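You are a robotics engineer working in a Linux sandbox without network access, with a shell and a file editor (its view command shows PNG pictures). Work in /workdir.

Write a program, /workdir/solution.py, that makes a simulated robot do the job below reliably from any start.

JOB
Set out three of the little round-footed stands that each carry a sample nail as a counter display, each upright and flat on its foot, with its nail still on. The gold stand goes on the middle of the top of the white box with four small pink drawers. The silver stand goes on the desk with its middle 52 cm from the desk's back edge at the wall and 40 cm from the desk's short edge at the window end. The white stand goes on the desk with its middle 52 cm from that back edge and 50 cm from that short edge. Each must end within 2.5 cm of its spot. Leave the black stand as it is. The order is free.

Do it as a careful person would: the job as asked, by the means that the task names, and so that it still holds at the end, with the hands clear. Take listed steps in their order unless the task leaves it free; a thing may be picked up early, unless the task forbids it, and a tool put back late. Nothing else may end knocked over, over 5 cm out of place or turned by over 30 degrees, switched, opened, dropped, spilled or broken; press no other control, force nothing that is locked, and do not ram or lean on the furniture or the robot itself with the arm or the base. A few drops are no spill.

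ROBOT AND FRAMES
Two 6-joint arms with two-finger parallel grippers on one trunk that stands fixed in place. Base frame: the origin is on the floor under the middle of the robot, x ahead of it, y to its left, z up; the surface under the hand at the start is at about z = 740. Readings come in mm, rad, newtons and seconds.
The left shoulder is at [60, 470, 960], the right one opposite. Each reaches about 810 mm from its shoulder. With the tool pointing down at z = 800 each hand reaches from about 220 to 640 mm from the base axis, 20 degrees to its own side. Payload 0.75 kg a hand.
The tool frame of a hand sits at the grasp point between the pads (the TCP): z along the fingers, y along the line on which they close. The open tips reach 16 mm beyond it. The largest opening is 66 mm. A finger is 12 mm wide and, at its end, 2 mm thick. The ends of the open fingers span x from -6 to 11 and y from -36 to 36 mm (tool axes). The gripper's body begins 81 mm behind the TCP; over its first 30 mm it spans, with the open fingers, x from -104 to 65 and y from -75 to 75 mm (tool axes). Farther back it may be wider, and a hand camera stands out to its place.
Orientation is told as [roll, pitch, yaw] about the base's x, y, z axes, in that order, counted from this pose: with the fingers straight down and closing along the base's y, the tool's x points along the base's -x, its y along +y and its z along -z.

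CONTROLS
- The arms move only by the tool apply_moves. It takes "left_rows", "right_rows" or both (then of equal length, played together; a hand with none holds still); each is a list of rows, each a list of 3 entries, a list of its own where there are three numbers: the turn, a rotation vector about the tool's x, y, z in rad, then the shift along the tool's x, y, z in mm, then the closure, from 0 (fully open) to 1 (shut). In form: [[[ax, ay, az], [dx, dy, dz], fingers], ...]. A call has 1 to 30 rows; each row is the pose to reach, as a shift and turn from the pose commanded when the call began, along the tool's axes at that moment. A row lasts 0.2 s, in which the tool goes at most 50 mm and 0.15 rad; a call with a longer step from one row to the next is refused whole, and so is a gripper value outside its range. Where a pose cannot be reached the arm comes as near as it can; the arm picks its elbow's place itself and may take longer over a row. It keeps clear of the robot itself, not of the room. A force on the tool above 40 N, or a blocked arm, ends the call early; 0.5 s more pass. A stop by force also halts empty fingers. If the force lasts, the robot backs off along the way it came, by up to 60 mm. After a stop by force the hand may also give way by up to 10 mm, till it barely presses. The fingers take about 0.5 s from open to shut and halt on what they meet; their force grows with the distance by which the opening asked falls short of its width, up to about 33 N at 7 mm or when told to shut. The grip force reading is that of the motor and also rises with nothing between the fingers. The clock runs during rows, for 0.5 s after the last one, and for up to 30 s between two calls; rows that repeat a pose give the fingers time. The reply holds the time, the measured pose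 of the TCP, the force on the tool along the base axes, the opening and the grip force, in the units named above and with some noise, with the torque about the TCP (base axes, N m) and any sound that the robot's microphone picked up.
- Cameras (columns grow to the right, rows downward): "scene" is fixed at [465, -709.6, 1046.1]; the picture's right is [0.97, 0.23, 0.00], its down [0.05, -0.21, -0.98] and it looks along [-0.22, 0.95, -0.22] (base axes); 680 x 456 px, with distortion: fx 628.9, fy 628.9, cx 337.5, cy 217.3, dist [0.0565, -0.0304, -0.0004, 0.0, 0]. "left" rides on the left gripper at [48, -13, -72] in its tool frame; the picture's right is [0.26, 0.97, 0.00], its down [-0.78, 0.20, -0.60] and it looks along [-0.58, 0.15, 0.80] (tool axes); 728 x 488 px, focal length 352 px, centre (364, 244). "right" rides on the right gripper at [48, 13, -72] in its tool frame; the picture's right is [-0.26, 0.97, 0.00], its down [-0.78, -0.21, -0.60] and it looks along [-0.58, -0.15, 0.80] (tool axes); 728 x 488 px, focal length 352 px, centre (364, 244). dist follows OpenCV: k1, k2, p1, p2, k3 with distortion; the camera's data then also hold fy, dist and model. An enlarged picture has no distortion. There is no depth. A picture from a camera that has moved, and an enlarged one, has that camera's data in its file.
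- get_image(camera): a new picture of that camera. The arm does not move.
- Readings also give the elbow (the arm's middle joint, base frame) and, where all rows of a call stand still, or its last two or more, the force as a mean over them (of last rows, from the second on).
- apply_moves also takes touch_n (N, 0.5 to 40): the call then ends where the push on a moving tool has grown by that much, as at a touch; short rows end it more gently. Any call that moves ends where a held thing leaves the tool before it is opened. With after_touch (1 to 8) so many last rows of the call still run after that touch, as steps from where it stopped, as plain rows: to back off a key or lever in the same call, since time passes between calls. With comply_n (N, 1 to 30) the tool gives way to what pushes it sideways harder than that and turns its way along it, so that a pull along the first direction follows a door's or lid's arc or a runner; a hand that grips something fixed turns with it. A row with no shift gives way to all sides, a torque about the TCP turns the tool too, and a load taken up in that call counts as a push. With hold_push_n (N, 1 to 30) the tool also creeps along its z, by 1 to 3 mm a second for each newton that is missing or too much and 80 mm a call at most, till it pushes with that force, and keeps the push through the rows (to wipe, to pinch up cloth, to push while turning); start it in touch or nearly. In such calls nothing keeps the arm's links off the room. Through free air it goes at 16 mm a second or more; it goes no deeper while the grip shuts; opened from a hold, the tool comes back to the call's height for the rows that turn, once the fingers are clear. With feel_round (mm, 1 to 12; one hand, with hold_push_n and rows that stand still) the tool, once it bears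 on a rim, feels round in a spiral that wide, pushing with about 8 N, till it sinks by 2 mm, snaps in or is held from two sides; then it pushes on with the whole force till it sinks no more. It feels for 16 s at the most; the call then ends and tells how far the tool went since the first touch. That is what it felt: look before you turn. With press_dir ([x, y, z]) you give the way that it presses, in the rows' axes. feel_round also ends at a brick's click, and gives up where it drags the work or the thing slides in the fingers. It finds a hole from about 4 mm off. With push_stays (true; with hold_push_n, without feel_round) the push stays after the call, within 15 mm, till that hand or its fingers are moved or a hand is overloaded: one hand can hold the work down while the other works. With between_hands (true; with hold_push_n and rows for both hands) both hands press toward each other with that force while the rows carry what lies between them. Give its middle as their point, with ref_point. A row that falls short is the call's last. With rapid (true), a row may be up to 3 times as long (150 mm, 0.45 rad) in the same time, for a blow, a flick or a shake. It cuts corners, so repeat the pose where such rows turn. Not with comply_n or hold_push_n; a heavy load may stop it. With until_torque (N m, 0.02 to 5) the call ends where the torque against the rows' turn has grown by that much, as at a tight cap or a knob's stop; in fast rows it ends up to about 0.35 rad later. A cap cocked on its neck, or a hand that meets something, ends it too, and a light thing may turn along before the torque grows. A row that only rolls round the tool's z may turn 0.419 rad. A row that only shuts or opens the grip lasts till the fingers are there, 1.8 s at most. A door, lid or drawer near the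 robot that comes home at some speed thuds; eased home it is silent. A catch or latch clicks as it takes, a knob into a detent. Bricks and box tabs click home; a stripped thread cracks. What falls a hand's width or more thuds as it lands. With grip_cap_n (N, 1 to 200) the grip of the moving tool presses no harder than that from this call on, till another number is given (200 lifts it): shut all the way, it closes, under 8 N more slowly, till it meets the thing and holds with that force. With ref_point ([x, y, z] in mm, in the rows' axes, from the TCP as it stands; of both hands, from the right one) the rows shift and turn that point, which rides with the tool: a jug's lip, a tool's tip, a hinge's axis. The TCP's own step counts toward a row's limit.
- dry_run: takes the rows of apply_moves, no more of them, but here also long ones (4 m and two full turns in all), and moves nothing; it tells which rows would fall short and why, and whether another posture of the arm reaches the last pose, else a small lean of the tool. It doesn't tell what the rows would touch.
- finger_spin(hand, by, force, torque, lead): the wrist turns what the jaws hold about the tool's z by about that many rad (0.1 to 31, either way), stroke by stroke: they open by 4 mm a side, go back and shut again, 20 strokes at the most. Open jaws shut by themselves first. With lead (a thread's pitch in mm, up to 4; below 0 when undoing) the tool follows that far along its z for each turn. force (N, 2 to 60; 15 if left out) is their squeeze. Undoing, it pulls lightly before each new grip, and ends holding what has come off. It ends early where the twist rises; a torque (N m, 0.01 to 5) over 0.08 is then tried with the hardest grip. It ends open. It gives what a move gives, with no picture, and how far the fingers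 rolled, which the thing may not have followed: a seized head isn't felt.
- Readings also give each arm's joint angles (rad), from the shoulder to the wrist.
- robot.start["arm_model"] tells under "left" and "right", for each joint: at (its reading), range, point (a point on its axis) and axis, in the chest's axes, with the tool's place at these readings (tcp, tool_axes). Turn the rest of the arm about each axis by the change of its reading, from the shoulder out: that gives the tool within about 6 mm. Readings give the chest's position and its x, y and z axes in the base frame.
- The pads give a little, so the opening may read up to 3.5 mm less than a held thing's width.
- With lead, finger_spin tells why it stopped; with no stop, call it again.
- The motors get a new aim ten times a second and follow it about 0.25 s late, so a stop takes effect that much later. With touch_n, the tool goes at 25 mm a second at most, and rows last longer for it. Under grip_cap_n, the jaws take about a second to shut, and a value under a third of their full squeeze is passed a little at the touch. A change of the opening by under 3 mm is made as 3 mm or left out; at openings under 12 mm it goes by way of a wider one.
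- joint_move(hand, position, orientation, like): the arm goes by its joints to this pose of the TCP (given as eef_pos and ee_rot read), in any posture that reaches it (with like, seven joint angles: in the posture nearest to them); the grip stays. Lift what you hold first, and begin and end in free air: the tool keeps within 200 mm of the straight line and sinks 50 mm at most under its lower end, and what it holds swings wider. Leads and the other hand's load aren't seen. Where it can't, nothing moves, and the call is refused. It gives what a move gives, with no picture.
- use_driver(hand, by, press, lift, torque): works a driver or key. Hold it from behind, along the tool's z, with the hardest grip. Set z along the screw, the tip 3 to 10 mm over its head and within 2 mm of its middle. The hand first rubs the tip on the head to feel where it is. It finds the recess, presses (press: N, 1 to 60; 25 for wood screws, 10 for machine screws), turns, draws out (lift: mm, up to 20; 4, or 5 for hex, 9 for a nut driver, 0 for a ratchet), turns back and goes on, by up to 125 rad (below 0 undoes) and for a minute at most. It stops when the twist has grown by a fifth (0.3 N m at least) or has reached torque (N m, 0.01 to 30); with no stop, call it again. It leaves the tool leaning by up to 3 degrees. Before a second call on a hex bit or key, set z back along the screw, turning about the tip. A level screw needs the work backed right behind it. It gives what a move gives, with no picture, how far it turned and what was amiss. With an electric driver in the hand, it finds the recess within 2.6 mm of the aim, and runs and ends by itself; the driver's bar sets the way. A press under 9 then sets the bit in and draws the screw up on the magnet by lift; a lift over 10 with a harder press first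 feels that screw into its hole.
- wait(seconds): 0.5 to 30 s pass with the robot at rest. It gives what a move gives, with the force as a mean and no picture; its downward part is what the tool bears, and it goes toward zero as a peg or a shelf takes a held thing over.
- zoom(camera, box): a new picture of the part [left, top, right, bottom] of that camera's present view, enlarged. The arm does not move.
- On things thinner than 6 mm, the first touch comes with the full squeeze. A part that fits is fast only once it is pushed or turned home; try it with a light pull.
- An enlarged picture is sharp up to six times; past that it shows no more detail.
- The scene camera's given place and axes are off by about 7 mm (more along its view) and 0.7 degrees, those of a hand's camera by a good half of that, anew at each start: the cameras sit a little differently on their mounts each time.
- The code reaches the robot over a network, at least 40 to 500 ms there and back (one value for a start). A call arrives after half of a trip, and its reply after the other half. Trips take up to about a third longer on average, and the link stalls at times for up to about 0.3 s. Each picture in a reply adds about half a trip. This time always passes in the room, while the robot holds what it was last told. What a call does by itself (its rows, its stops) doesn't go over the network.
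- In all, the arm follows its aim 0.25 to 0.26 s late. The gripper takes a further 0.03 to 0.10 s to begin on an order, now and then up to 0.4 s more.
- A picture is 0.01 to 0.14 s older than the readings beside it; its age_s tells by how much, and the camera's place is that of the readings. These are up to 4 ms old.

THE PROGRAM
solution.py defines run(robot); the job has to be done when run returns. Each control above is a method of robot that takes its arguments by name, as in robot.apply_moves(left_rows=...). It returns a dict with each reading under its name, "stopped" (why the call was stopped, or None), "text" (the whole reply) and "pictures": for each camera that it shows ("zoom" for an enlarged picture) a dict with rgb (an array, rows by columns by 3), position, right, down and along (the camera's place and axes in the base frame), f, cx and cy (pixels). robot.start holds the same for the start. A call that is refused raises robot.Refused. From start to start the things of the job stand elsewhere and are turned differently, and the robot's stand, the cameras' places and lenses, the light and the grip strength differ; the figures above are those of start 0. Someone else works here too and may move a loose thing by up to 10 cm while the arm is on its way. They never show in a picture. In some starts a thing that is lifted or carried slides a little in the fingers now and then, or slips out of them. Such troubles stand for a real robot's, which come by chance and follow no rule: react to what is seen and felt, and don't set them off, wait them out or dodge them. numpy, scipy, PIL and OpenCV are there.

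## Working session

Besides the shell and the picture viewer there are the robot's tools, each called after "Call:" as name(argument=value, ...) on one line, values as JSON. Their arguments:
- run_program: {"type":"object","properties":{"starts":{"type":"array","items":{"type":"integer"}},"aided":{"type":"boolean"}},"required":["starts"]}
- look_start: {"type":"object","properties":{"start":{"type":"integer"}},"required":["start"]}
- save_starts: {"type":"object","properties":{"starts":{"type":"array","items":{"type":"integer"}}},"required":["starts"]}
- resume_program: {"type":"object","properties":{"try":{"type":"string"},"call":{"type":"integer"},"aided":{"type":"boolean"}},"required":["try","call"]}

Start 0 reads:
t: 0.0
left_eef_pos: [282.9, 64.2, 1084.0]
left_ee_rot: [0.012, 0.007, -0.002]
left_wrist_force: [0.8, -0.2, 0.2]
left_ft_torque: [-0.04, 0.0, -0.01]
left_opening: 65.9
left_grasp_force: 0.0
left_joint angles: [1.068, 0.412, 0.0, 0.915, 0.0, 1.829, 1.065]
left_elbow: [144.1, 317.0, 1210.9]
right_eef_pos: [369.1, -195.7, 992.9]
right_ee_rot: [-0.007, 0.009, 0.0]
right_wrist_force: [0.1, -0.5, 0.3]
right_ft_torque: [0.01, 0.01, -0.03]
right_opening: 65.9
right_grasp_force: 0.0
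right_joint angles: [0.724, 0.206, 0.0, 1.529, 0.002, 1.419, 0.723]
right_elbow: [149.0, -391.0, 1242.0]
chest position: [-0.0, -0.1, 959.9]
chest axes: [[1.0, -0.0002, 0.0], [0.0002, 1.0, 0.0], [0.0, 0.0, 1.0]]
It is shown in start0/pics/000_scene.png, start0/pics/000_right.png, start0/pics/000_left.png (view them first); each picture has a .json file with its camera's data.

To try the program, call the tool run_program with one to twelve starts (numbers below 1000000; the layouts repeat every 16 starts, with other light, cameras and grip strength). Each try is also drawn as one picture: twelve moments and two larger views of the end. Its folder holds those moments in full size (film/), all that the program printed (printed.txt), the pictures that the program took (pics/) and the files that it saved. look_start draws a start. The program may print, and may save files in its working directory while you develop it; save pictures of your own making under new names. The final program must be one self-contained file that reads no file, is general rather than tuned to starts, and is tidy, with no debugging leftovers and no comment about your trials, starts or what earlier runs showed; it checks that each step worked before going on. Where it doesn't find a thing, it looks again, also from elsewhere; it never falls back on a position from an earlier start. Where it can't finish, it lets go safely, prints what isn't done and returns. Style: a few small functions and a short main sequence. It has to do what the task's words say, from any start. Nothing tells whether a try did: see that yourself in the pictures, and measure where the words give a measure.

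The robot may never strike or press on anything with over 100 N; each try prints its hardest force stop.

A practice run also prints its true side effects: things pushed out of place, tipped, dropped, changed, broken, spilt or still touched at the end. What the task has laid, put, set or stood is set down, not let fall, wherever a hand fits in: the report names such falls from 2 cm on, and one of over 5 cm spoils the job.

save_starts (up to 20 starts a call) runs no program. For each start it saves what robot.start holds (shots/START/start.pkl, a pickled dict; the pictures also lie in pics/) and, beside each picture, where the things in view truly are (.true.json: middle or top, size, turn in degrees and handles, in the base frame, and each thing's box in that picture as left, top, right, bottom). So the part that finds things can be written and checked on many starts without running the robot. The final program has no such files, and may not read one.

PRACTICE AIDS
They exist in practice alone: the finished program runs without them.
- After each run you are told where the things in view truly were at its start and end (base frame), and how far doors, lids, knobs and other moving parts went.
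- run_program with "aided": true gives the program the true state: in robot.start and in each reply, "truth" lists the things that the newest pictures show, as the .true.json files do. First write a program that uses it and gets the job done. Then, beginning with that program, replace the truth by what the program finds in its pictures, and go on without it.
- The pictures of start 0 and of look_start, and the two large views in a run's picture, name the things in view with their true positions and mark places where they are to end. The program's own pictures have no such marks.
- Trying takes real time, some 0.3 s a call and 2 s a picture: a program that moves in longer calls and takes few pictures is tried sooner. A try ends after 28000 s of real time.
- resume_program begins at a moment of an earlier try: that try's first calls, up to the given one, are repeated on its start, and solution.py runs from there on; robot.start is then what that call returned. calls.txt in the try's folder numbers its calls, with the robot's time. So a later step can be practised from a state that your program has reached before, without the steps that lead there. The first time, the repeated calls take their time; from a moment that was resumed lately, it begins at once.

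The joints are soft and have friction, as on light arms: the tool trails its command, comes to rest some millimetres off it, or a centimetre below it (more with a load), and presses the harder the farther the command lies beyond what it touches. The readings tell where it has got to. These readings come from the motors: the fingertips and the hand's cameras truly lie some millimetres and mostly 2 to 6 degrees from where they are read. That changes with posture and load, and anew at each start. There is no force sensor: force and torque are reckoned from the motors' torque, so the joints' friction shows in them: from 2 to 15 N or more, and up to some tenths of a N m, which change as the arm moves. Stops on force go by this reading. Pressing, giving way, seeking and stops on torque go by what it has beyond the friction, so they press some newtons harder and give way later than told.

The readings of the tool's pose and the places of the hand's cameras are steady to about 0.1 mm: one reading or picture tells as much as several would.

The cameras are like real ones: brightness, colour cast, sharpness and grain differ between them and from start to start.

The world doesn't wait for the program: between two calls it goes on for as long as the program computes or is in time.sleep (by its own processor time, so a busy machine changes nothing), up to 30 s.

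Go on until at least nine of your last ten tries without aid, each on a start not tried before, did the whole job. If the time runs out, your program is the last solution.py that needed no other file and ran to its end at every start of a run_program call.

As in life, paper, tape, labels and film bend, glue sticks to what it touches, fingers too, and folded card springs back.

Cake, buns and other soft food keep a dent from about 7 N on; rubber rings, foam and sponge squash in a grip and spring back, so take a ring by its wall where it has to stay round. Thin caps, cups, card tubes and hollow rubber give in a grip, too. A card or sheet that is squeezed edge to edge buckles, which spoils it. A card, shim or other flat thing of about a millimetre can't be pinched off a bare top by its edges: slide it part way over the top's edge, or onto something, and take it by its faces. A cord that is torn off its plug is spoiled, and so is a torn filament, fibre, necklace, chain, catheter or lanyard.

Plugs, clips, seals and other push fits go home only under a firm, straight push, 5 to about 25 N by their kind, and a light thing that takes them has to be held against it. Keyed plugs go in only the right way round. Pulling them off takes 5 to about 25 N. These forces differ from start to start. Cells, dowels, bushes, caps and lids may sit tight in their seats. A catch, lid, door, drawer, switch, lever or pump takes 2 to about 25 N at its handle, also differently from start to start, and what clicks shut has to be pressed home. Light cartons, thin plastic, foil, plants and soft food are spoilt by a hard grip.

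```bash
cd /workdir; ls -laR . | head -50; cat start0/pics/*.json; nproc; free -g; python3 -c "import cv2, scipy, numpy; print(cv2.__version__, scipy.__version__, numpy.__version__)"; python3 --version; pip list 2>/dev/null
```

```text
.:
total 16
drwxr-xr-x  4 agent agent 4096 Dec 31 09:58 .
drwxr-xr-x 22 root  root  4096 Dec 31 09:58 ..
drwxr-xr-x  2 agent agent 4096 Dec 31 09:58 pics
drwxr-xr-x  3 agent agent 4096 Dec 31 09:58 start0

./pics:
total 8
drwxr-xr-x 2 agent agent 4096 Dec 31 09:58 .
drwxr-xr-x 4 agent agent 4096 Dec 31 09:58 ..

./start0:
total 12
drwxr-xr-x 3 agent agent 4096 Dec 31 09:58 .
drwxr-xr-x 4 agent agent 4096 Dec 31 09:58 ..
drwxr-xr-x 2 agent agent 4096 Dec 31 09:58 pics

./start0/pics:
total 1420
drwxr-xr-x 2 agent agent   4096 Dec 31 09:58 .
drwxr-xr-x 3 agent agent   4096 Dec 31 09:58 ..
-rw-r--r-- 1 agent agent    195 Jan  1  1970 000_left.json
-rw-r--r-- 1 agent agent 495262 Jan  1  1970 000_left.png
-rw-r--r-- 1 agent agent    198 Jan  1  1970 000_right.json
-rw-r--r-- 1 agent agent 514929 Jan  1  1970 000_right.png
-rw-r--r-- 1 agent agent    269 Jan  1  1970 000_scene.json
-rw-r--r-- 1 agent agent 420519 Jan  1  1970 000_scene.png
{"position": [234.3, 50.3, 1156.3], "right": [-0.2539, 0.9672, 0.0138], "down": [0.7793, 0.1962, 0.5951], "along": [0.5729, 0.1618, -0.8035], "f": 352.2, "cx": 364.0, "cy": 244.0, "age_s": 0.087}{"position": [322.0, -183.4, 1065.1], "right": [0.2552, 0.9668, -0.0084], "down": [0.7807, -0.201, 0.5916], "along": [0.5704, -0.1575, -0.8062], "f": 352.2, "cx": 364.0, "cy": 244.0, "age_s": 0.113}{"position": [465.0, -709.6, 1046.1], "right": [0.9737, 0.228, 0.0], "down": [0.0496, -0.212, -0.976], "along": [-0.2225, 0.9503, -0.2177], "f": 628.9, "cx": 337.5, "cy": 217.3, "fy": 628.9, "dist": [0.0565, -0.0304, -0.0004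, 0.0, 0], "model": "radial", "age_s": 0.095}2
               total        used        free      shared  buff/cache   available
Mem:               3           0           3           0           0           3
Swap:              0           0           0
4.12.0 1.16.1 2.3.5
Python 3.13.15
```

View /workdir/start0/pics/000_scene.png

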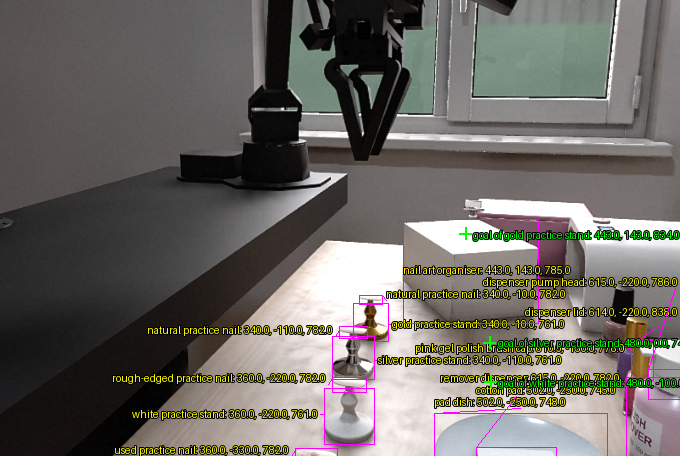

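View /workdir/start0/pics/000_right.png

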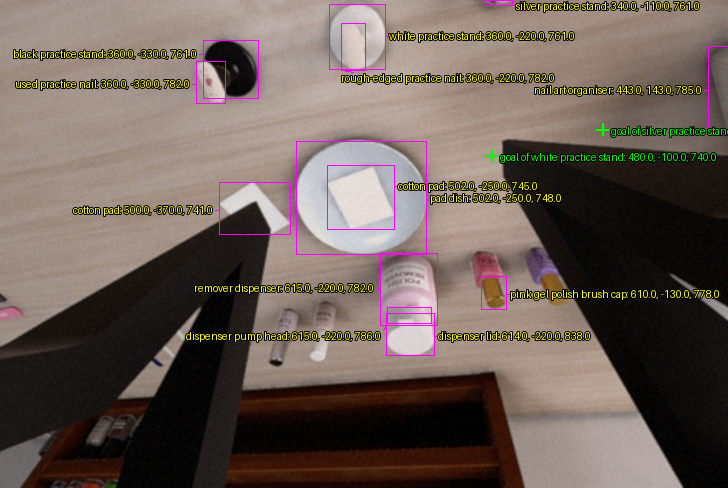

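View /workdir/start0/pics/000_left.png

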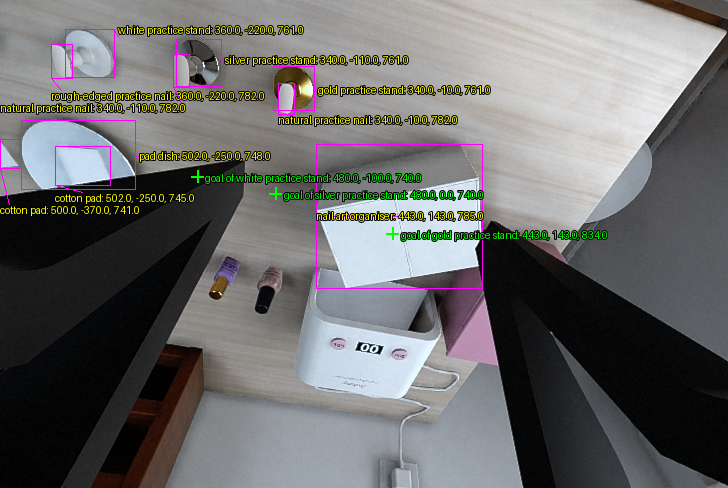

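Call:
save_starts(starts=[0,1,2,3,4,5,6,7,8,9,10,11,12,13,14,15,16,17,18,19])

```text
shots/0: start.pkl, pics/000_scene.true.json, pics/000_right.true.json, pics/000_left.true.json
shots/1: start.pkl, pics/000_scene.true.json, pics/000_right.true.json, pics/000_left.true.json
shots/2: start.pkl, pics/000_scene.true.json, pics/000_right.true.json, pics/000_left.true.json
shots/3: start.pkl, pics/000_scene.true.json, pics/000_right.true.json, pics/000_left.true.json
shots/4: start.pkl, pics/000_scene.true.json, pics/000_right.true.json, pics/000_left.true.json
shots/5: start.pkl, pics/000_scene.true.json, pics/000_right.true.json, pics/000_left.true.json
shots/6: start.pkl, pics/000_scene.true.json, pics/000_right.true.json, pics/000_left.true.json
shots/7: start.pkl, pics/000_scene.true.json, pics/000_right.true.json, pics/000_left.true.json
shots/8: start.pkl, pics/000_scene.true.json, pics/000_right.true.json, pics/000_left.true.json
shots/9: start.pkl, pics/000_scene.true.json, pics/000_right.true.json, pics/000_left.true.json
shots/10: start.pkl, pics/000_scene.true.json, pics/000_right.true.json, pics/000_left.true.json
shots/11: start.pkl, pics/000_scene.true.json, pics/000_right.true.json, pics/000_left.true.json
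shots/12: start.pkl, pics/000_scene.true.json, pics/000_right.true.json, pics/000_left.true.json
shots/13: start.pkl, pics/000_scene.true.json, pics/000_right.true.json, pics/000_left.true.json
shots/14: start.pkl, pics/000_scene.true.json, pics/000_right.true.json, pics/000_left.true.json
shots/15: start.pkl, pics/000_scene.true.json, pics/000_right.true.json, pics/000_left.true.json
shots/16: start.pkl, pics/000_scene.true.json, pics/000_right.true.json, pics/000_left.true.json
shots/17: start.pkl, pics/000_scene.true.json, pics/000_right.true.json, pics/000_left.true.json
shots/18: start.pkl, pics/000_scene.true.json, pics/000_right.true.json, pics/000_left.true.json
shots/19: start.pkl, pics/000_scene.true.json, pics/000_right.true.json, pics/000_left.true.json
```

```bash
cd /workdir; ls shots/0 shots/0/pics; cat shots/0/pics/000_left.true.json; python3 -c "
import pickle
d=pickle.load(open('shots/0/start.pkl','rb'))
for k,v in d.items():
    if k=='pictures':
        for c,p in v.items(): print(c,{a:(b if a!='rgb' else b.shape) for a,b in p.items()})
    else: print(k,v)
"
```

```text
shots/0:
pics
start.pkl

shots/0/pics:
000_left.json
000_left.png
000_left.true.json
000_right.json
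000_right.png
000_right.true.json
000_scene.json
000_scene.png
000_scene.true.json
{"time_s": 0.0, "things": [{"name": "gold practice stand", "centre": [340.0, -10.0, 761.0], "size": [44.0, 44.0, 43.0], "yaw": -90.0, "tilt": 0, "foot_top_z": [740.0, 783.0], "box": [273, 66, 314, 110]}, {"name": "nail art organiser", "centre": [443.0, 143.0, 785.0], "size": [168.0, 116.0, 91.0], "yaw": 118.0, "tilt": 0, "foot_top_z": [740.0, 831.0], "box": [316, 144, 482, 288]}, {"name": "silver practice stand", "centre": [340.0, -110.0, 761.0], "size": [44.0, 44.0, 43.0], "yaw": -90.0, "tilt": 0, "foot_top_z": [740.0, 783.0], "box": [176, 39, 221, 86]}, {"name": "white practice stand", "centre": [360.0, -220.0, 761.0], "size": [44.0, 44.0, 43.0], "yaw": -90.0, "tilt": 0, "foot_top_z": [740.0, 783.0], "box": [65, 29, 114, 77]}, {"name": "rough-edged practice nail", "centre": [360.0, -220.0, 782.0], "size": [14.0, 28.0, 8.0], "yaw": -90.0, "tilt": 0, "foot_top_z": [778.0, 787.0], "box": [51, 44, 72, 78]}, {"name": "natural practice nail", "centre": [340.0, -110.0, 782.0], "size": [14.0, 28.0, 8.0], "yaw": -90.0, "tilt": 0, "foot_top_z": [778.0, 787.0], "box": [173, 54, 189, 87]}, {"name": "used practice nail", "centre": [360.0, -330.0, 782.0], "size": [14.0, 28.0, 8.0], "yaw": -90.0, "tilt": 0, "foot_top_z": [778.0, 787.0]}, {"name": "black practice stand", "centre": [360.0, -330.0, 761.0], "size": [44.0, 44.0, 43.0], "yaw": -90.0, "tilt": 0, "foot_top_z": [740.0, 783.0]}, {"name": "natural practice nail", "centre": [340.0, -10.0, 782.0], "size": [14.0, 28.0, 8.0], "yaw": -90.0, "tilt": 0, "foot_top_z": [778.0, 787.0], "box": [278, 83, 294, 114]}, {"name": "pad dish", "centre": [502.0, -250.0, 748.0], "size": [132.0, 129.0, 16.0], "yaw": -90.0, "tilt": 0, "foot_top_z": [740.0, 756.0], "box":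 [21, 120, 135, 189]}, {"name": "cotton pad", "centre": [502.0, -250.0, 745.0], "corners": [[536.0, -270.0, 745.0], [527.0, -220.0, 745.0], [468.0, -231.0, 745.0], [477.0, -280.0, 745.0]], "top_z": 745.0, "own_corners": [[468.0, -231.0, 745.0], [477.0, -280.0, 745.0], [536.0, -270.0, 745.0], [527.0, -220.0, 745.0]], "lies_open": 1.0, "box": [55, 146, 110, 185]}, {"name": "dispenser lid", "centre": [614.0, -220.0, 838.0], "handles": [[587.0, -220.0, 840.0]], "moves": "turns", "axis": [0.0, 1.0, 0.0], "pivot": [640.0, -220.0, 826.0], "now": 0.0, "shut_open": [0.0, 125.0]}, {"name": "dispenser pump head", "centre": [615.0, -220.0, 786.0], "size": [49.0, 48.0, 80.0], "yaw": -90.0, "tilt": 0, "foot_top_z": [746.0, 826.0]}, {"name": "pink gel polish brush cap", "centre": [610.0, -130.0, 778.0], "size": [18.0, 18.0, 62.0], "yaw": -107.0, "tilt": 0, "foot_top_z": [747.0, 809.0]}, {"name": "remover dispenser", "centre": [615.0, -220.0, 782.0], "size": [62.0, 62.0, 84.0], "yaw": -90.0, "tilt": 0, "foot_top_z": [740.0, 824.0]}, {"name": "cotton pad", "centre": [500.0, -370.0, 741.0], "corners": [[537.0, -383.0, 741.0], [520.0, -336.0, 741.0], [463.0, -357.0, 741.0], [480.0, -404.0, 741.0]], "top_z": 741.0, "own_corners": [[463.0, -357.0, 741.0], [480.0, -404.0, 741.0], [537.0, -383.0, 741.0], [520.0, -336.0, 741.0]], "lies_open": 1.0, "box": [0, 139, 19, 168]}]}stopped None
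text t: 0.0
left_eef_pos: [282.9, 64.2, 1084.0]
left_ee_rot: [0.012, 0.007, -0.002]
left_wrist_force: [0.8, -0.2, 0.2]
left_ft_torque: [-0.04, 0.0, -0.01]
left_opening: 65.9
left_grasp_force: 0.0
left_joint angles: [1.068, 0.412, 0.0, 0.915, 0.0, 1.829, 1.065]
left_elbow: [144.1, 317.0, 1210.9]
right_eef_pos: [369.1, -195.7, 992.9]
right_ee_rot: [-0.007, 0.009, 0.0]
right_wrist_force: [0.1, -0.5, 0.3]
right_ft_torque: [0.01, 0.01, -0.03]
right_opening: 65.9
right_grasp_force: 0.0
right_joint angles: [0.724, 0.206, 0.0, 1.529, 0.002, 1.419, 0.723]
right_elbow: [149.0, -391.0, 1242.0]
chest position: [-0.0, -0.1, 959.9]
chest axes: [[1.0, -0.0002, 0.0], [0.0002, 1.0, 0.0], [0.0, 0.0, 1.0]]
t 0.0
left_eef_pos [282.9, 64.2, 1084.0]
left_ee_rot [0.012, 0.007, -0.002]
left_wrist_force [0.8, -0.2, 0.2]
left_ft_torque [-0.04, 0.0, -0.01]
left_opening 65.9
left_grasp_force 0.0
left_joint angles [1.068, 0.412, 0.0, 0.915, 0.0, 1.829, 1.065]
left_elbow [144.1, 317.0, 1210.9]
right_eef_pos [369.1, -195.7, 992.9]
right_ee_rot [-0.007, 0.009, 0.0]
right_wrist_force [0.1, -0.5, 0.3]
right_ft_torque [0.01, 0.01, -0.03]
right_opening 65.9
right_grasp_force 0.0
right_joint angles [0.724, 0.206, 0.0, 1.529, 0.002, 1.419, 0.723]
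right_elbow [149.0, -391.0, 1242.0]
chest position [-0.0, -0.1, 959.9]
chest axes [[1.0, -0.0002, 0.0], [0.0002, 1.0, 0.0], [0.0, 0.0, 1.0]]
scene {'position': array([ 465. , -709.6, 1046.1]), 'right': array([0.9737, 0.228 , 0.    ]), 'down': array([ 0.0496, -0.212 , -0.976 ]), 'along': array([-0.2225,  0.9503, -0.2177]), 'f': 628.9, 'cx': 337.5, 'cy': 217.3, 'fy': 628.9, 'dist': array([ 0.0565, -0.0304, -0.0004,  0.    ,  0.    ]), 'model': 'radial', 'age_s': 0.095, 'rgb': (456, 680, 3)}
right {'position': array([ 322. , -183.4, 1065.1]), 'right': array([ 0.2552,  0.9668, -0.0084]), 'down': array([ 0.7807, -0.201 ,  0.5916]), 'along': array([ 0.5704, -0.1575, -0.8062]), 'f': 352.2, 'cx': 364.0, 'cy': 244.0, 'age_s': 0.113, 'rgb': (488, 728, 3)}
left {'position': array([ 234.3,   50.3, 1156.3]), 'right': array([-0.2539,  0.9672,  0.0138]), 'down': array([0.7793, 0.1962, 0.5951]), 'along': array([ 0.5729,  0.1618, -0.8035]), 'f': 352.2, 'cx': 364.0, 'cy': 244.0, 'age_s': 0.087, 'rgb': (488, 728, 3)}
arm_model {'left': {'at': [1.06832, 0.41207, 0.0, 0.91455, 0.0, 1.82945, 1.06535], 'range': [[-3.05433, 3.05433], [-1.81514, 1.22173], [0.0, 0.0], [0.03491, 3.10669], [-3.05433, 3.05433], [-1.8326, 2.19911], [-3.05433, 3.05433]], 'point': [[60.0, 470.0, -48.0], [60.0, 470.0, 0.0], [60.0, 470.0, 0.0], [144.1, 316.9, 251.0], [237.6, 146.8, 299.4], [284.3, 61.8, 323.6], [283.6, 63.1, 218.8]], 'axis': [[0.0, 0.0, -1.0], [0.8764, 0.4816, 0.0], [0.0, 0.0, 0.0], [0.8764, 0.4816, 0.0], [-0.4673, 0.8504, -0.2418], [0.8764, 0.4816, 0.0], [0.007, -0.0127, 0.9999]], 'slides': [False, False, False, False, False, False, False], 'tcp': [283.0, 64.3, 123.8], 'tool_axes': [[-1.0, 0.0021, 0.0062], [0.0022, 0.9999, 0.0127], [-0.0062, 0.0127, -0.9999]]}, 'right': {'at': [0.72501, 0.2056, 0.0, 1.52926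, 0.00157, 1.4186, 0.72309], 'range': [[-3.05433, 3.05433], [-1.81514, 1.22173], [0.0, 0.0], [0.03491, 3.10669], [-3.05433, 3.05433], [-1.8326, 2.19911], [-3.05433, 3.05433]], 'point': [[60.0, -470.0, -48.1], [60.0, -470.0, 0.0], [60.0, -470.0, 0.0], [149.5, -390.7, 281.5], [297.1, -259.9, 248.9], [371.0, -194.4, 232.5], [370.0, -195.1, 127.8]], 'axis': [[0.0, 0.0, 1.0], [-0.6632, 0.7484, 0.0], [0.0, 0.0, 0.0], [-0.6632, 0.7484, 0.0], [0.7384, 0.6543, -0.1633], [-0.663, 0.7486, 0.0015], [-0.0098, -0.0067, -0.9999]], 'slides': [False, False, False, False, False, False, False], 'tcp': [369.1, -195.8, 32.8], 'tool_axes': [[-1.0, -0.0009, 0.009], [-0.001, 1.0, -0.0067], [-0.009, -0.0067, -0.9999]]}}
```

```bash
cd /workdir; cat > tools_truth.py <<'E'
import json,pickle,sys
for s in range(20):
    d=pickle.load(open(f'shots/{s}/start.pkl','rb'))
    T={}
    for c in ['scene','left','right']:
        for t in json.load(open(f'shots/{s}/pics/000_{c}.true.json'))['things']:
            T[t['name']]=t
    print(s,'L',d['left_eef_pos'],'R',d['right_eef_pos'],'cam',d['pictures']['scene']['position'],d['pictures']['scene']['along'], d['chest position'])
    print('    ',' | '.join(f"{n.split()[0]} {T[n]['centre']} {T[n].get('yaw')}" for n in ['gold practice stand','silver practice stand','white practice stand','black practice stand','nail art organiser','pad dish','remover dispenser'] if n in T))
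E
python3 tools_truth.py
python3 -c "
from PIL import Image
for c in ['left','right','scene']:
  for k in range(2):
    W=Image.new('RGB',(728*2,488*4))
    for i in range(8):
        W.paste(Image.open(f'shots/{k*8+i}/pics/000_{c}.png'),(728*(i%2),488*(i//2)))
    W.save(f'/tmp/m_{c}{k}.png')
"
```

```text
0 L [282.9, 64.2, 1084.0] R [369.1, -195.7, 992.9] cam [ 465.  -709.6 1046.1] [-0.2225  0.9503 -0.2177] [-0.0, -0.1, 959.9]
     gold [340.0, -10.0, 761.0] -90.0 | silver [340.0, -110.0, 761.0] -90.0 | white [360.0, -220.0, 761.0] -90.0 | black [360.0, -330.0, 761.0] -90.0 | nail [443.0, 143.0, 785.0] 118.0 | pad [502.0, -250.0, 748.0] -90.0 | remover [615.0, -220.0, 782.0] -90.0
1 L [336.0, 110.6, 1024.4] R [388.4, -154.8, 980.7] cam [ 235.1 -677.5 1035.4] [ 0.0697  0.9755 -0.2087] [0.0, -0.1, 959.9]
     gold [340.0, 40.0, 761.0] -90.0 | silver [340.0, -60.0, 761.0] -90.0 | white [360.0, -170.0, 761.0] -90.0 | black [360.0, -280.0, 761.0] -90.0 | nail [460.0, 185.0, 785.0] 93.0 | pad [502.0, -200.0, 748.0] -90.0 | remover [615.0, -170.0, 782.0] -90.0
2 L [365.0, 251.4, 1087.2] R [345.4, -78.2, 1001.5] cam [ 747.9  617.5 1120.6] [-0.6469 -0.705  -0.2906] [-0.1, -0.1, 960.0]
     gold [290.0, 90.0, 761.0] -90.0 | silver [290.0, -10.0, 761.0] -90.0 | white [310.0, -120.0, 761.0] -90.0 | black [310.0, -230.0, 761.0] -90.0 | nail [398.0, 283.0, 785.0] 0.0 | pad [452.0, -150.0, 748.0] -90.0
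3 L [329.1, 131.0, 1039.8] R [310.5, -170.6, 1070.0] cam [ 200.4 -676.2 1056.2] [ 0.0482  0.9692 -0.2413] [0.1, -0.0, 959.9]
     gold [290.0, 40.0, 761.0] -90.0 | silver [290.0, -60.0, 761.0] -90.0 | white [310.0, -170.0, 761.0] -90.0 | black [310.0, -280.0, 761.0] -90.0 | nail [379.0, 168.0, 785.0] -159.0
4 L [314.4, 163.0, 1076.2] R [268.4, -110.6, 1069.4] cam [ 543.7  741.1 1220.7] [-0.2358 -0.8671 -0.4389] [0.0, 0.1, 960.1]
     gold [390.0, 90.0, 761.0] -90.0 | silver [390.0, -10.0, 761.0] -90.0 | white [410.0, -120.0, 761.0] -90.0 | black [410.0, -230.0, 761.0] -90.0 | nail [503.0, 239.0, 785.0] 80.0 | pad [552.0, -150.0, 748.0] -90.0
5 L [388.2, 225.1, 1006.2] R [271.5, -102.2, 1072.5] cam [ -30.4 -514.5 1203.4] [ 0.3766  0.8131 -0.4438] [-0.1, 0.1, 959.9]
     gold [290.0, 90.0, 761.0] -90.0 | silver [290.0, -10.0, 761.0] -90.0 | white [310.0, -120.0, 761.0] -90.0 | nail [391.0, 246.0, 785.0] 51.0
6 L [386.9, 158.3, 981.6] R [316.3, -159.6, 1065.9] cam [ 622.7 -652.8 1151.2] [-0.3496  0.8634 -0.3638] [-0.1, -0.1, 960.0]
     gold [390.0, -10.0, 761.0] -90.0 | silver [390.0, -110.0, 761.0] -90.0 | white [410.0, -220.0, 761.0] -90.0 | nail [529.0, 140.0, 785.0] 82.0
7 L [269.6, 108.3, 1063.4] R [386.2, -159.2, 982.0] cam [ 401.3  740.6 1202.1] [-0.0586 -0.9089 -0.413 ] [-0.0, 0.0, 960.1]
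     gold [390.0, 40.0, 761.0] -90.0 | silver [390.0, -60.0, 761.0] -90.0 | white [410.0, -170.0, 761.0] -90.0 | black [410.0, -280.0, 761.0] -90.0 | nail [479.0, 198.0, 785.0] -129.0 | pad [552.0, -200.0, 748.0] -90.0
8 L [402.0, 293.3, 1075.4] R [340.6, -97.1, 1031.8] cam [-140.2 -448.9 1193.8] [ 0.5574  0.7334 -0.3891] [0.1, 0.0, 960.0]
     gold [290.0, 90.0, 761.0] -90.0 | silver [290.0, -10.0, 761.0] -90.0 | white [310.0, -120.0, 761.0] -90.0 | nail [421.0, 261.0, 785.0] 1.0
9 L [336.3, 111.7, 1041.3] R [380.3, -173.9, 982.8] cam [ 637.3  688.8 1137.6] [-0.4009 -0.8573 -0.3229] [0.1, 0.1, 960.0]
     gold [340.0, 40.0, 761.0] -90.0 | silver [340.0, -60.0, 761.0] -90.0 | white [360.0, -170.0, 761.0] -90.0 | black [360.0, -280.0, 761.0] -90.0 | nail [471.0, 202.0, 785.0] -67.0 | pad [502.0, -200.0, 748.0] -90.0
10 L [334.4, 116.5, 1038.2] R [314.8, -161.7, 1057.0] cam [ 643.3 -955.3 1232. ] [-0.2796  0.9087 -0.31  ] [-0.1, 0.1, 959.7]
     gold [390.0, 40.0, 761.0] -90.0 | silver [390.0, -60.0, 761.0] -90.0 | white [410.0, -170.0, 761.0] -90.0 | black [410.0, -280.0, 761.0] -90.0 | nail [502.0, 181.0, 785.0] -86.0 | pad [552.0, -200.0, 748.0] -90.0
11 L [330.8, 125.4, 1026.5] R [312.7, -167.0, 1067.4] cam [ 770.9 -480.3 1057.7] [-0.6583  0.7219 -0.2134] [-0.0, -0.1, 960.0]
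     gold [290.0, 40.0, 761.0] -90.0 | silver [290.0, -60.0, 761.0] -90.0 | white [310.0, -170.0, 761.0] -90.0 | black [310.0, -280.0, 761.0] -90.0 | nail [428.0, 167.0, 785.0] -174.0
12 L [346.1, 75.8, 993.8] R [362.9, -206.7, 1031.7] cam [ 663.   626.2 1113.6] [-0.4723 -0.8384 -0.2721] [0.0, 0.1, 959.9]
     gold [340.0, -10.0, 761.0] -90.0 | silver [340.0, -110.0, 761.0] -90.0 | white [360.0, -220.0, 761.0] -90.0 | black [360.0, -330.0, 761.0] -90.0 | nail [451.0, 145.0, 785.0] -59.0
13 L [314.0, 164.4, 1045.5] R [371.5, -192.4, 979.5] cam [ 265.1  744.8 1185.9] [ 0.0055 -0.9202 -0.3913] [0.0, 0.0, 959.9]
     gold [290.0, 40.0, 761.0] -90.0 | silver [290.0, -60.0, 761.0] -90.0 | white [310.0, -170.0, 761.0] -90.0 | black [310.0, -280.0, 761.0] -90.0 | nail [423.0, 202.0, 785.0] 108.0 | pad [452.0, -200.0, 748.0] -90.0
14 L [345.6, 78.2, 1011.3] R [376.1, -182.0, 1009.7] cam [-206.3 -448.4 1084.7] [ 0.7756  0.5815 -0.2456] [0.2, -0.0, 960.1]
     gold [390.0, -10.0, 761.0] -90.0 | silver [390.0, -110.0, 761.0] -90.0 | white [410.0, -220.0, 761.0] -90.0 | black [410.0, -330.0, 761.0] -90.0 | nail [496.0, 151.0, 785.0] 105.0 | pad [552.0, -250.0, 748.0] -90.0
15 L [338.6, 104.8, 1041.6] R [360.6, -211.9, 1051.3] cam [ 628.4  643.4 1117.3] [-0.3364 -0.8971 -0.2866] [0.0, -0.1, 959.8]
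     gold [390.0, -10.0, 761.0] -90.0 | silver [390.0, -110.0, 761.0] -90.0 | white [410.0, -220.0, 761.0] -90.0 | black [410.0, -330.0, 761.0] -90.0 | nail [517.0, 141.0, 785.0] -19.0 | pad [552.0, -250.0, 748.0] -90.0
16 L [282.6, 64.8, 1064.6] R [349.8, -228.9, 1083.6] cam [ 704. -557. 1209.] [-0.4826  0.7566 -0.4412] [-0.1, -0.1, 959.8]
     gold [340.0, -10.0, 761.0] -90.0 | silver [340.0, -110.0, 761.0] -90.0 | white [360.0, -220.0, 761.0] -90.0 | black [360.0, -330.0, 761.0] -90.0 | nail [443.0, 143.0, 785.0] 118.0 | pad [502.0, -250.0, 748.0] -90.0
17 L [316.1, 159.2, 1073.3] R [329.0, -130.3, 1041.0] cam [  274.8 -1026.   1091.3] [ 0.0108  0.984  -0.1777] [0.0, 0.0, 960.1]
     gold [340.0, 40.0, 761.0] -90.0 | silver [340.0, -60.0, 761.0] -90.0 | white [360.0, -170.0, 761.0] -90.0 | black [360.0, -280.0, 761.0] -90.0 | nail [460.0, 185.0, 785.0] 93.0 | pad [502.0, -200.0, 748.0] -90.0
18 L [389.1, 276.2, 1059.8] R [336.9, -109.4, 1026.7] cam [ 134.4 -603.1 1103.2] [ 0.136   0.9396 -0.3142] [-0.0, -0.1, 960.0]
     gold [290.0, 90.0, 761.0] -90.0 | silver [290.0, -10.0, 761.0] -90.0 | white [310.0, -120.0, 761.0] -90.0 | black [310.0, -230.0, 761.0] -90.0 | nail [398.0, 283.0, 785.0] 0.0
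19 L [261.7, 125.9, 1081.6] R [326.3, -136.8, 1034.6] cam [ 285.6 -666.7 1109.6] [-0.0718  0.9441 -0.3219] [0.2, -0.0, 959.9]
     gold [290.0, 40.0, 761.0] -90.0 | silver [290.0, -60.0, 761.0] -90.0 | white [310.0, -170.0, 761.0] -90.0 | black [310.0, -280.0, 761.0] -90.0 | nail [379.0, 168.0, 785.0] -159.0 | pad [452.0, -200.0, 748.0] -90.0
```

View /tmp/m_left0.png

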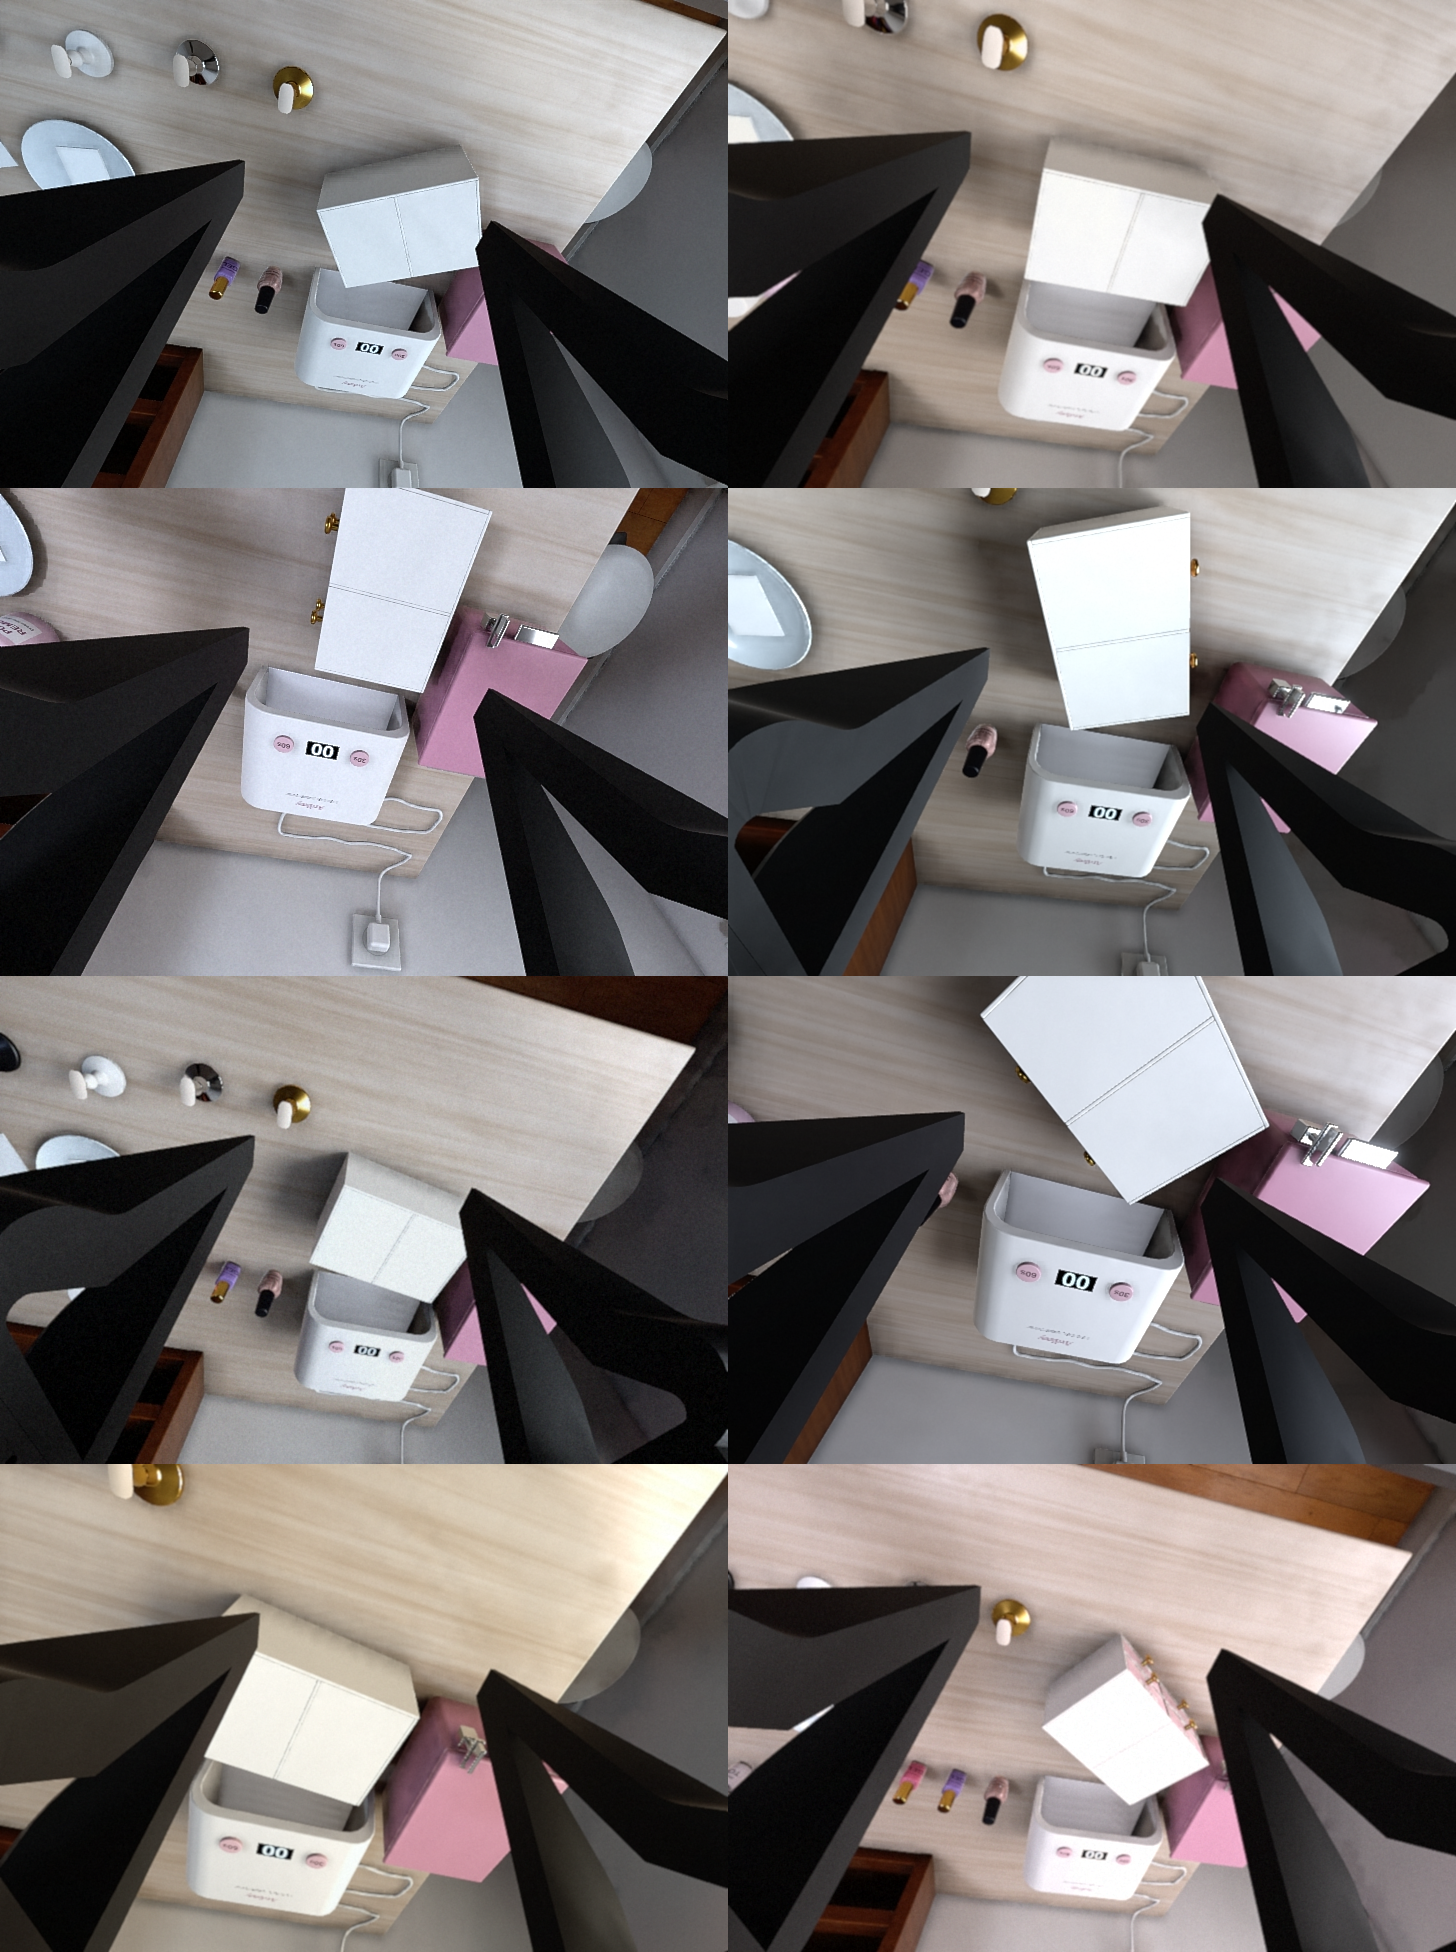

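View /tmp/m_scene0.png

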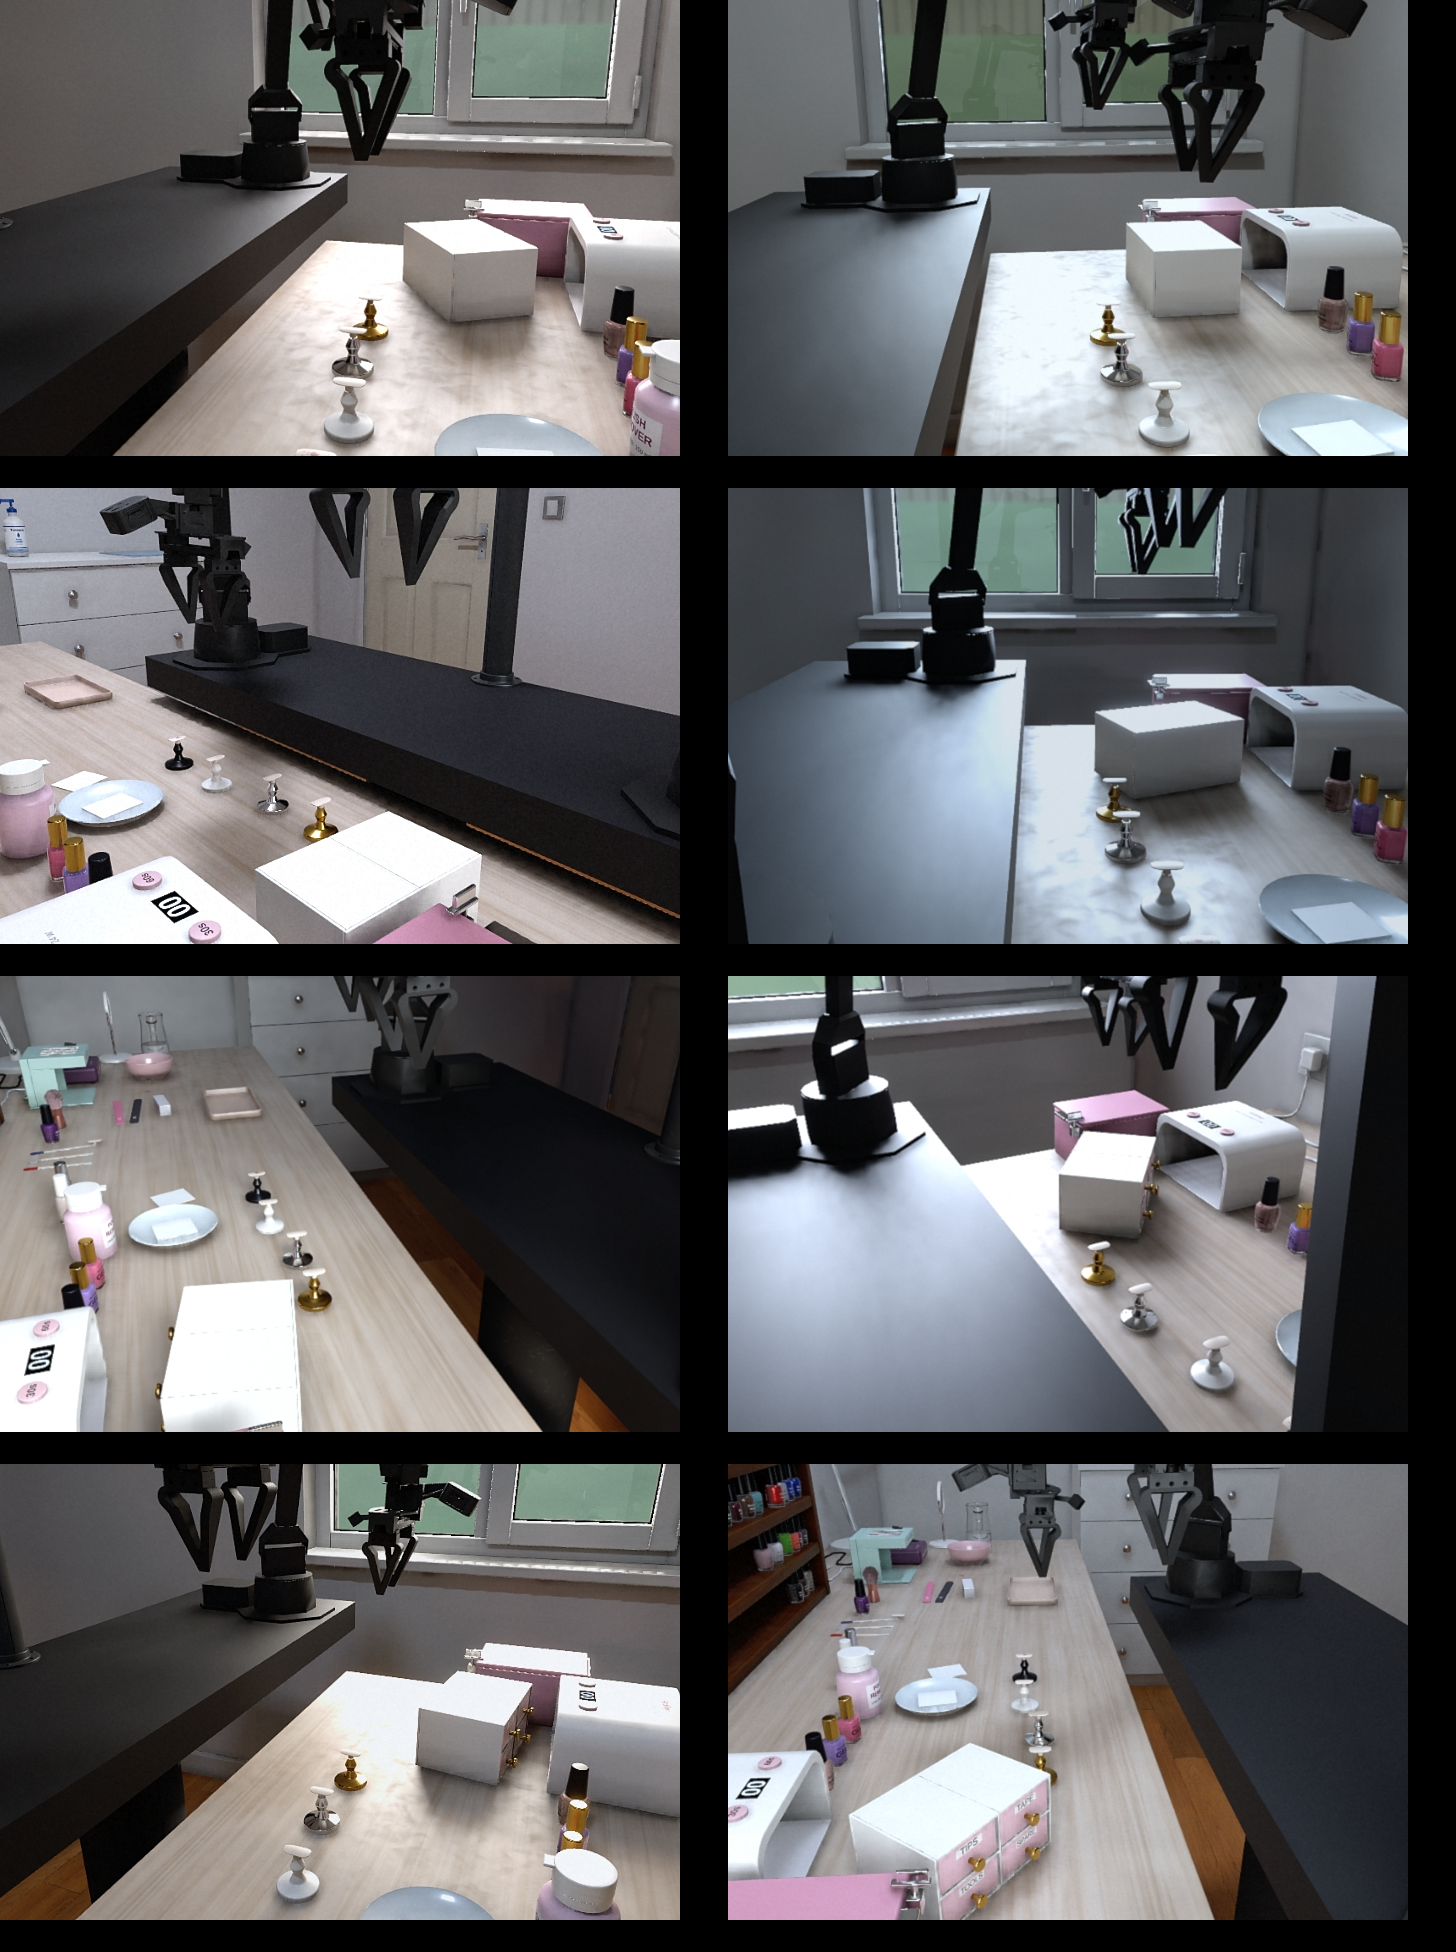

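```bash
cd /workdir; cat > solution.py <<'E'
import pickle, numpy as np
from scipy.spatial.transform import Rotation as Rot
DOWN = np.diag([-1.,1.,-1.])
LOG=[]
def pose(r,h):
    return np.array(r[h+'_eef_pos'],float), Rot.from_euler('xyz',r[h+'_ee_rot']).as_matrix()@DOWN
class Arm:
    def __init__(s,robot,h):
        s.robot,s.h=robot,h; s.p,s.R=pose(robot.start,h); s.g=0.
    def move(s,p,rpy=(0,0,0),g=None,step=35,**kw):
        R=Rot.from_euler('xyz',rpy).as_matrix()@DOWN
        if g is not None: s.g=g
        d=s.R.T@(np.array(p)-s.p); w=Rot.from_matrix(s.R.T@R).as_rotvec()
        n=int(max(1,np.ceil(np.linalg.norm(d)/step),np.ceil(np.linalg.norm(w)/.12)))
        rows=[[list(w*k/n),list(d*k/n),s.g] for k in list(range(1,n+1))+[n,n]]
        r=s.robot.apply_moves(**{s.h+'_rows':rows},**kw)
        s.p,s.R=np.array(p,float),R
        print('CMD',s.h,p,rpy,'\n',r['text'],list(r.get('pictures',{})), list(r))
        LOG.append(r)
        return r
def run(robot):
    st=robot.start
    print(st.get('truth'))
    c=st['pictures']['scene']
    def px(P):
        d=np.array(P)-c['position']; return c['cx']+c['f']*(d@c['right'])/(d@c['along']), c['cy']+c['f']*(d@c['down'])/(d@c['along'])
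    for P in [(340,-10,761),(340,-110,761),(360,-220,761)]:
        u,v=px(P); v=min(v,456-40)
        r=robot.zoom(camera='scene',box=[int(u-57),int(v-38),int(u+57),int(v+38)]); LOG.append(r)
        print(r['text'],{k:(v if k!='rgb' else v.shape) for k,v in r['pictures']['zoom'].items()})
    L=Arm(robot,'left'); R=Arm(robot,'right')
    R.move((360,-220,900))
    R.move((360,-220,830))
    R.move((360,-220,830),g=0.33)
    R.move((360,-220,830),g=0.8)
    R.move((360,-220,830),(0,0,1.57),g=0.8)
    u,v=px((360,-220,830)); LOG.append(robot.zoom(camera='scene',box=[int(u-150),int(v-100),int(u+150),int(v+100)]))
    R.move((360,-220,830),(0,0,1.57),g=0.33)
    u,v=px((360,-220,830)); LOG.append(robot.zoom(camera='scene',box=[int(u-150),int(v-100),int(u+150),int(v+100)]))
    R.move((360,-220,830),(0,0,0),g=0.0)
    u,v=px((360,-220,830)); LOG.append(robot.zoom(camera='scene',box=[int(u-150),int(v-100),int(u+150),int(v+100)]))
    LOG.append(robot.get_image(camera='right'))
    R.move((330,-350,1000))
    pickle.dump(LOG,open('log.pkl','wb'))
E
```

```text
(no output)
```

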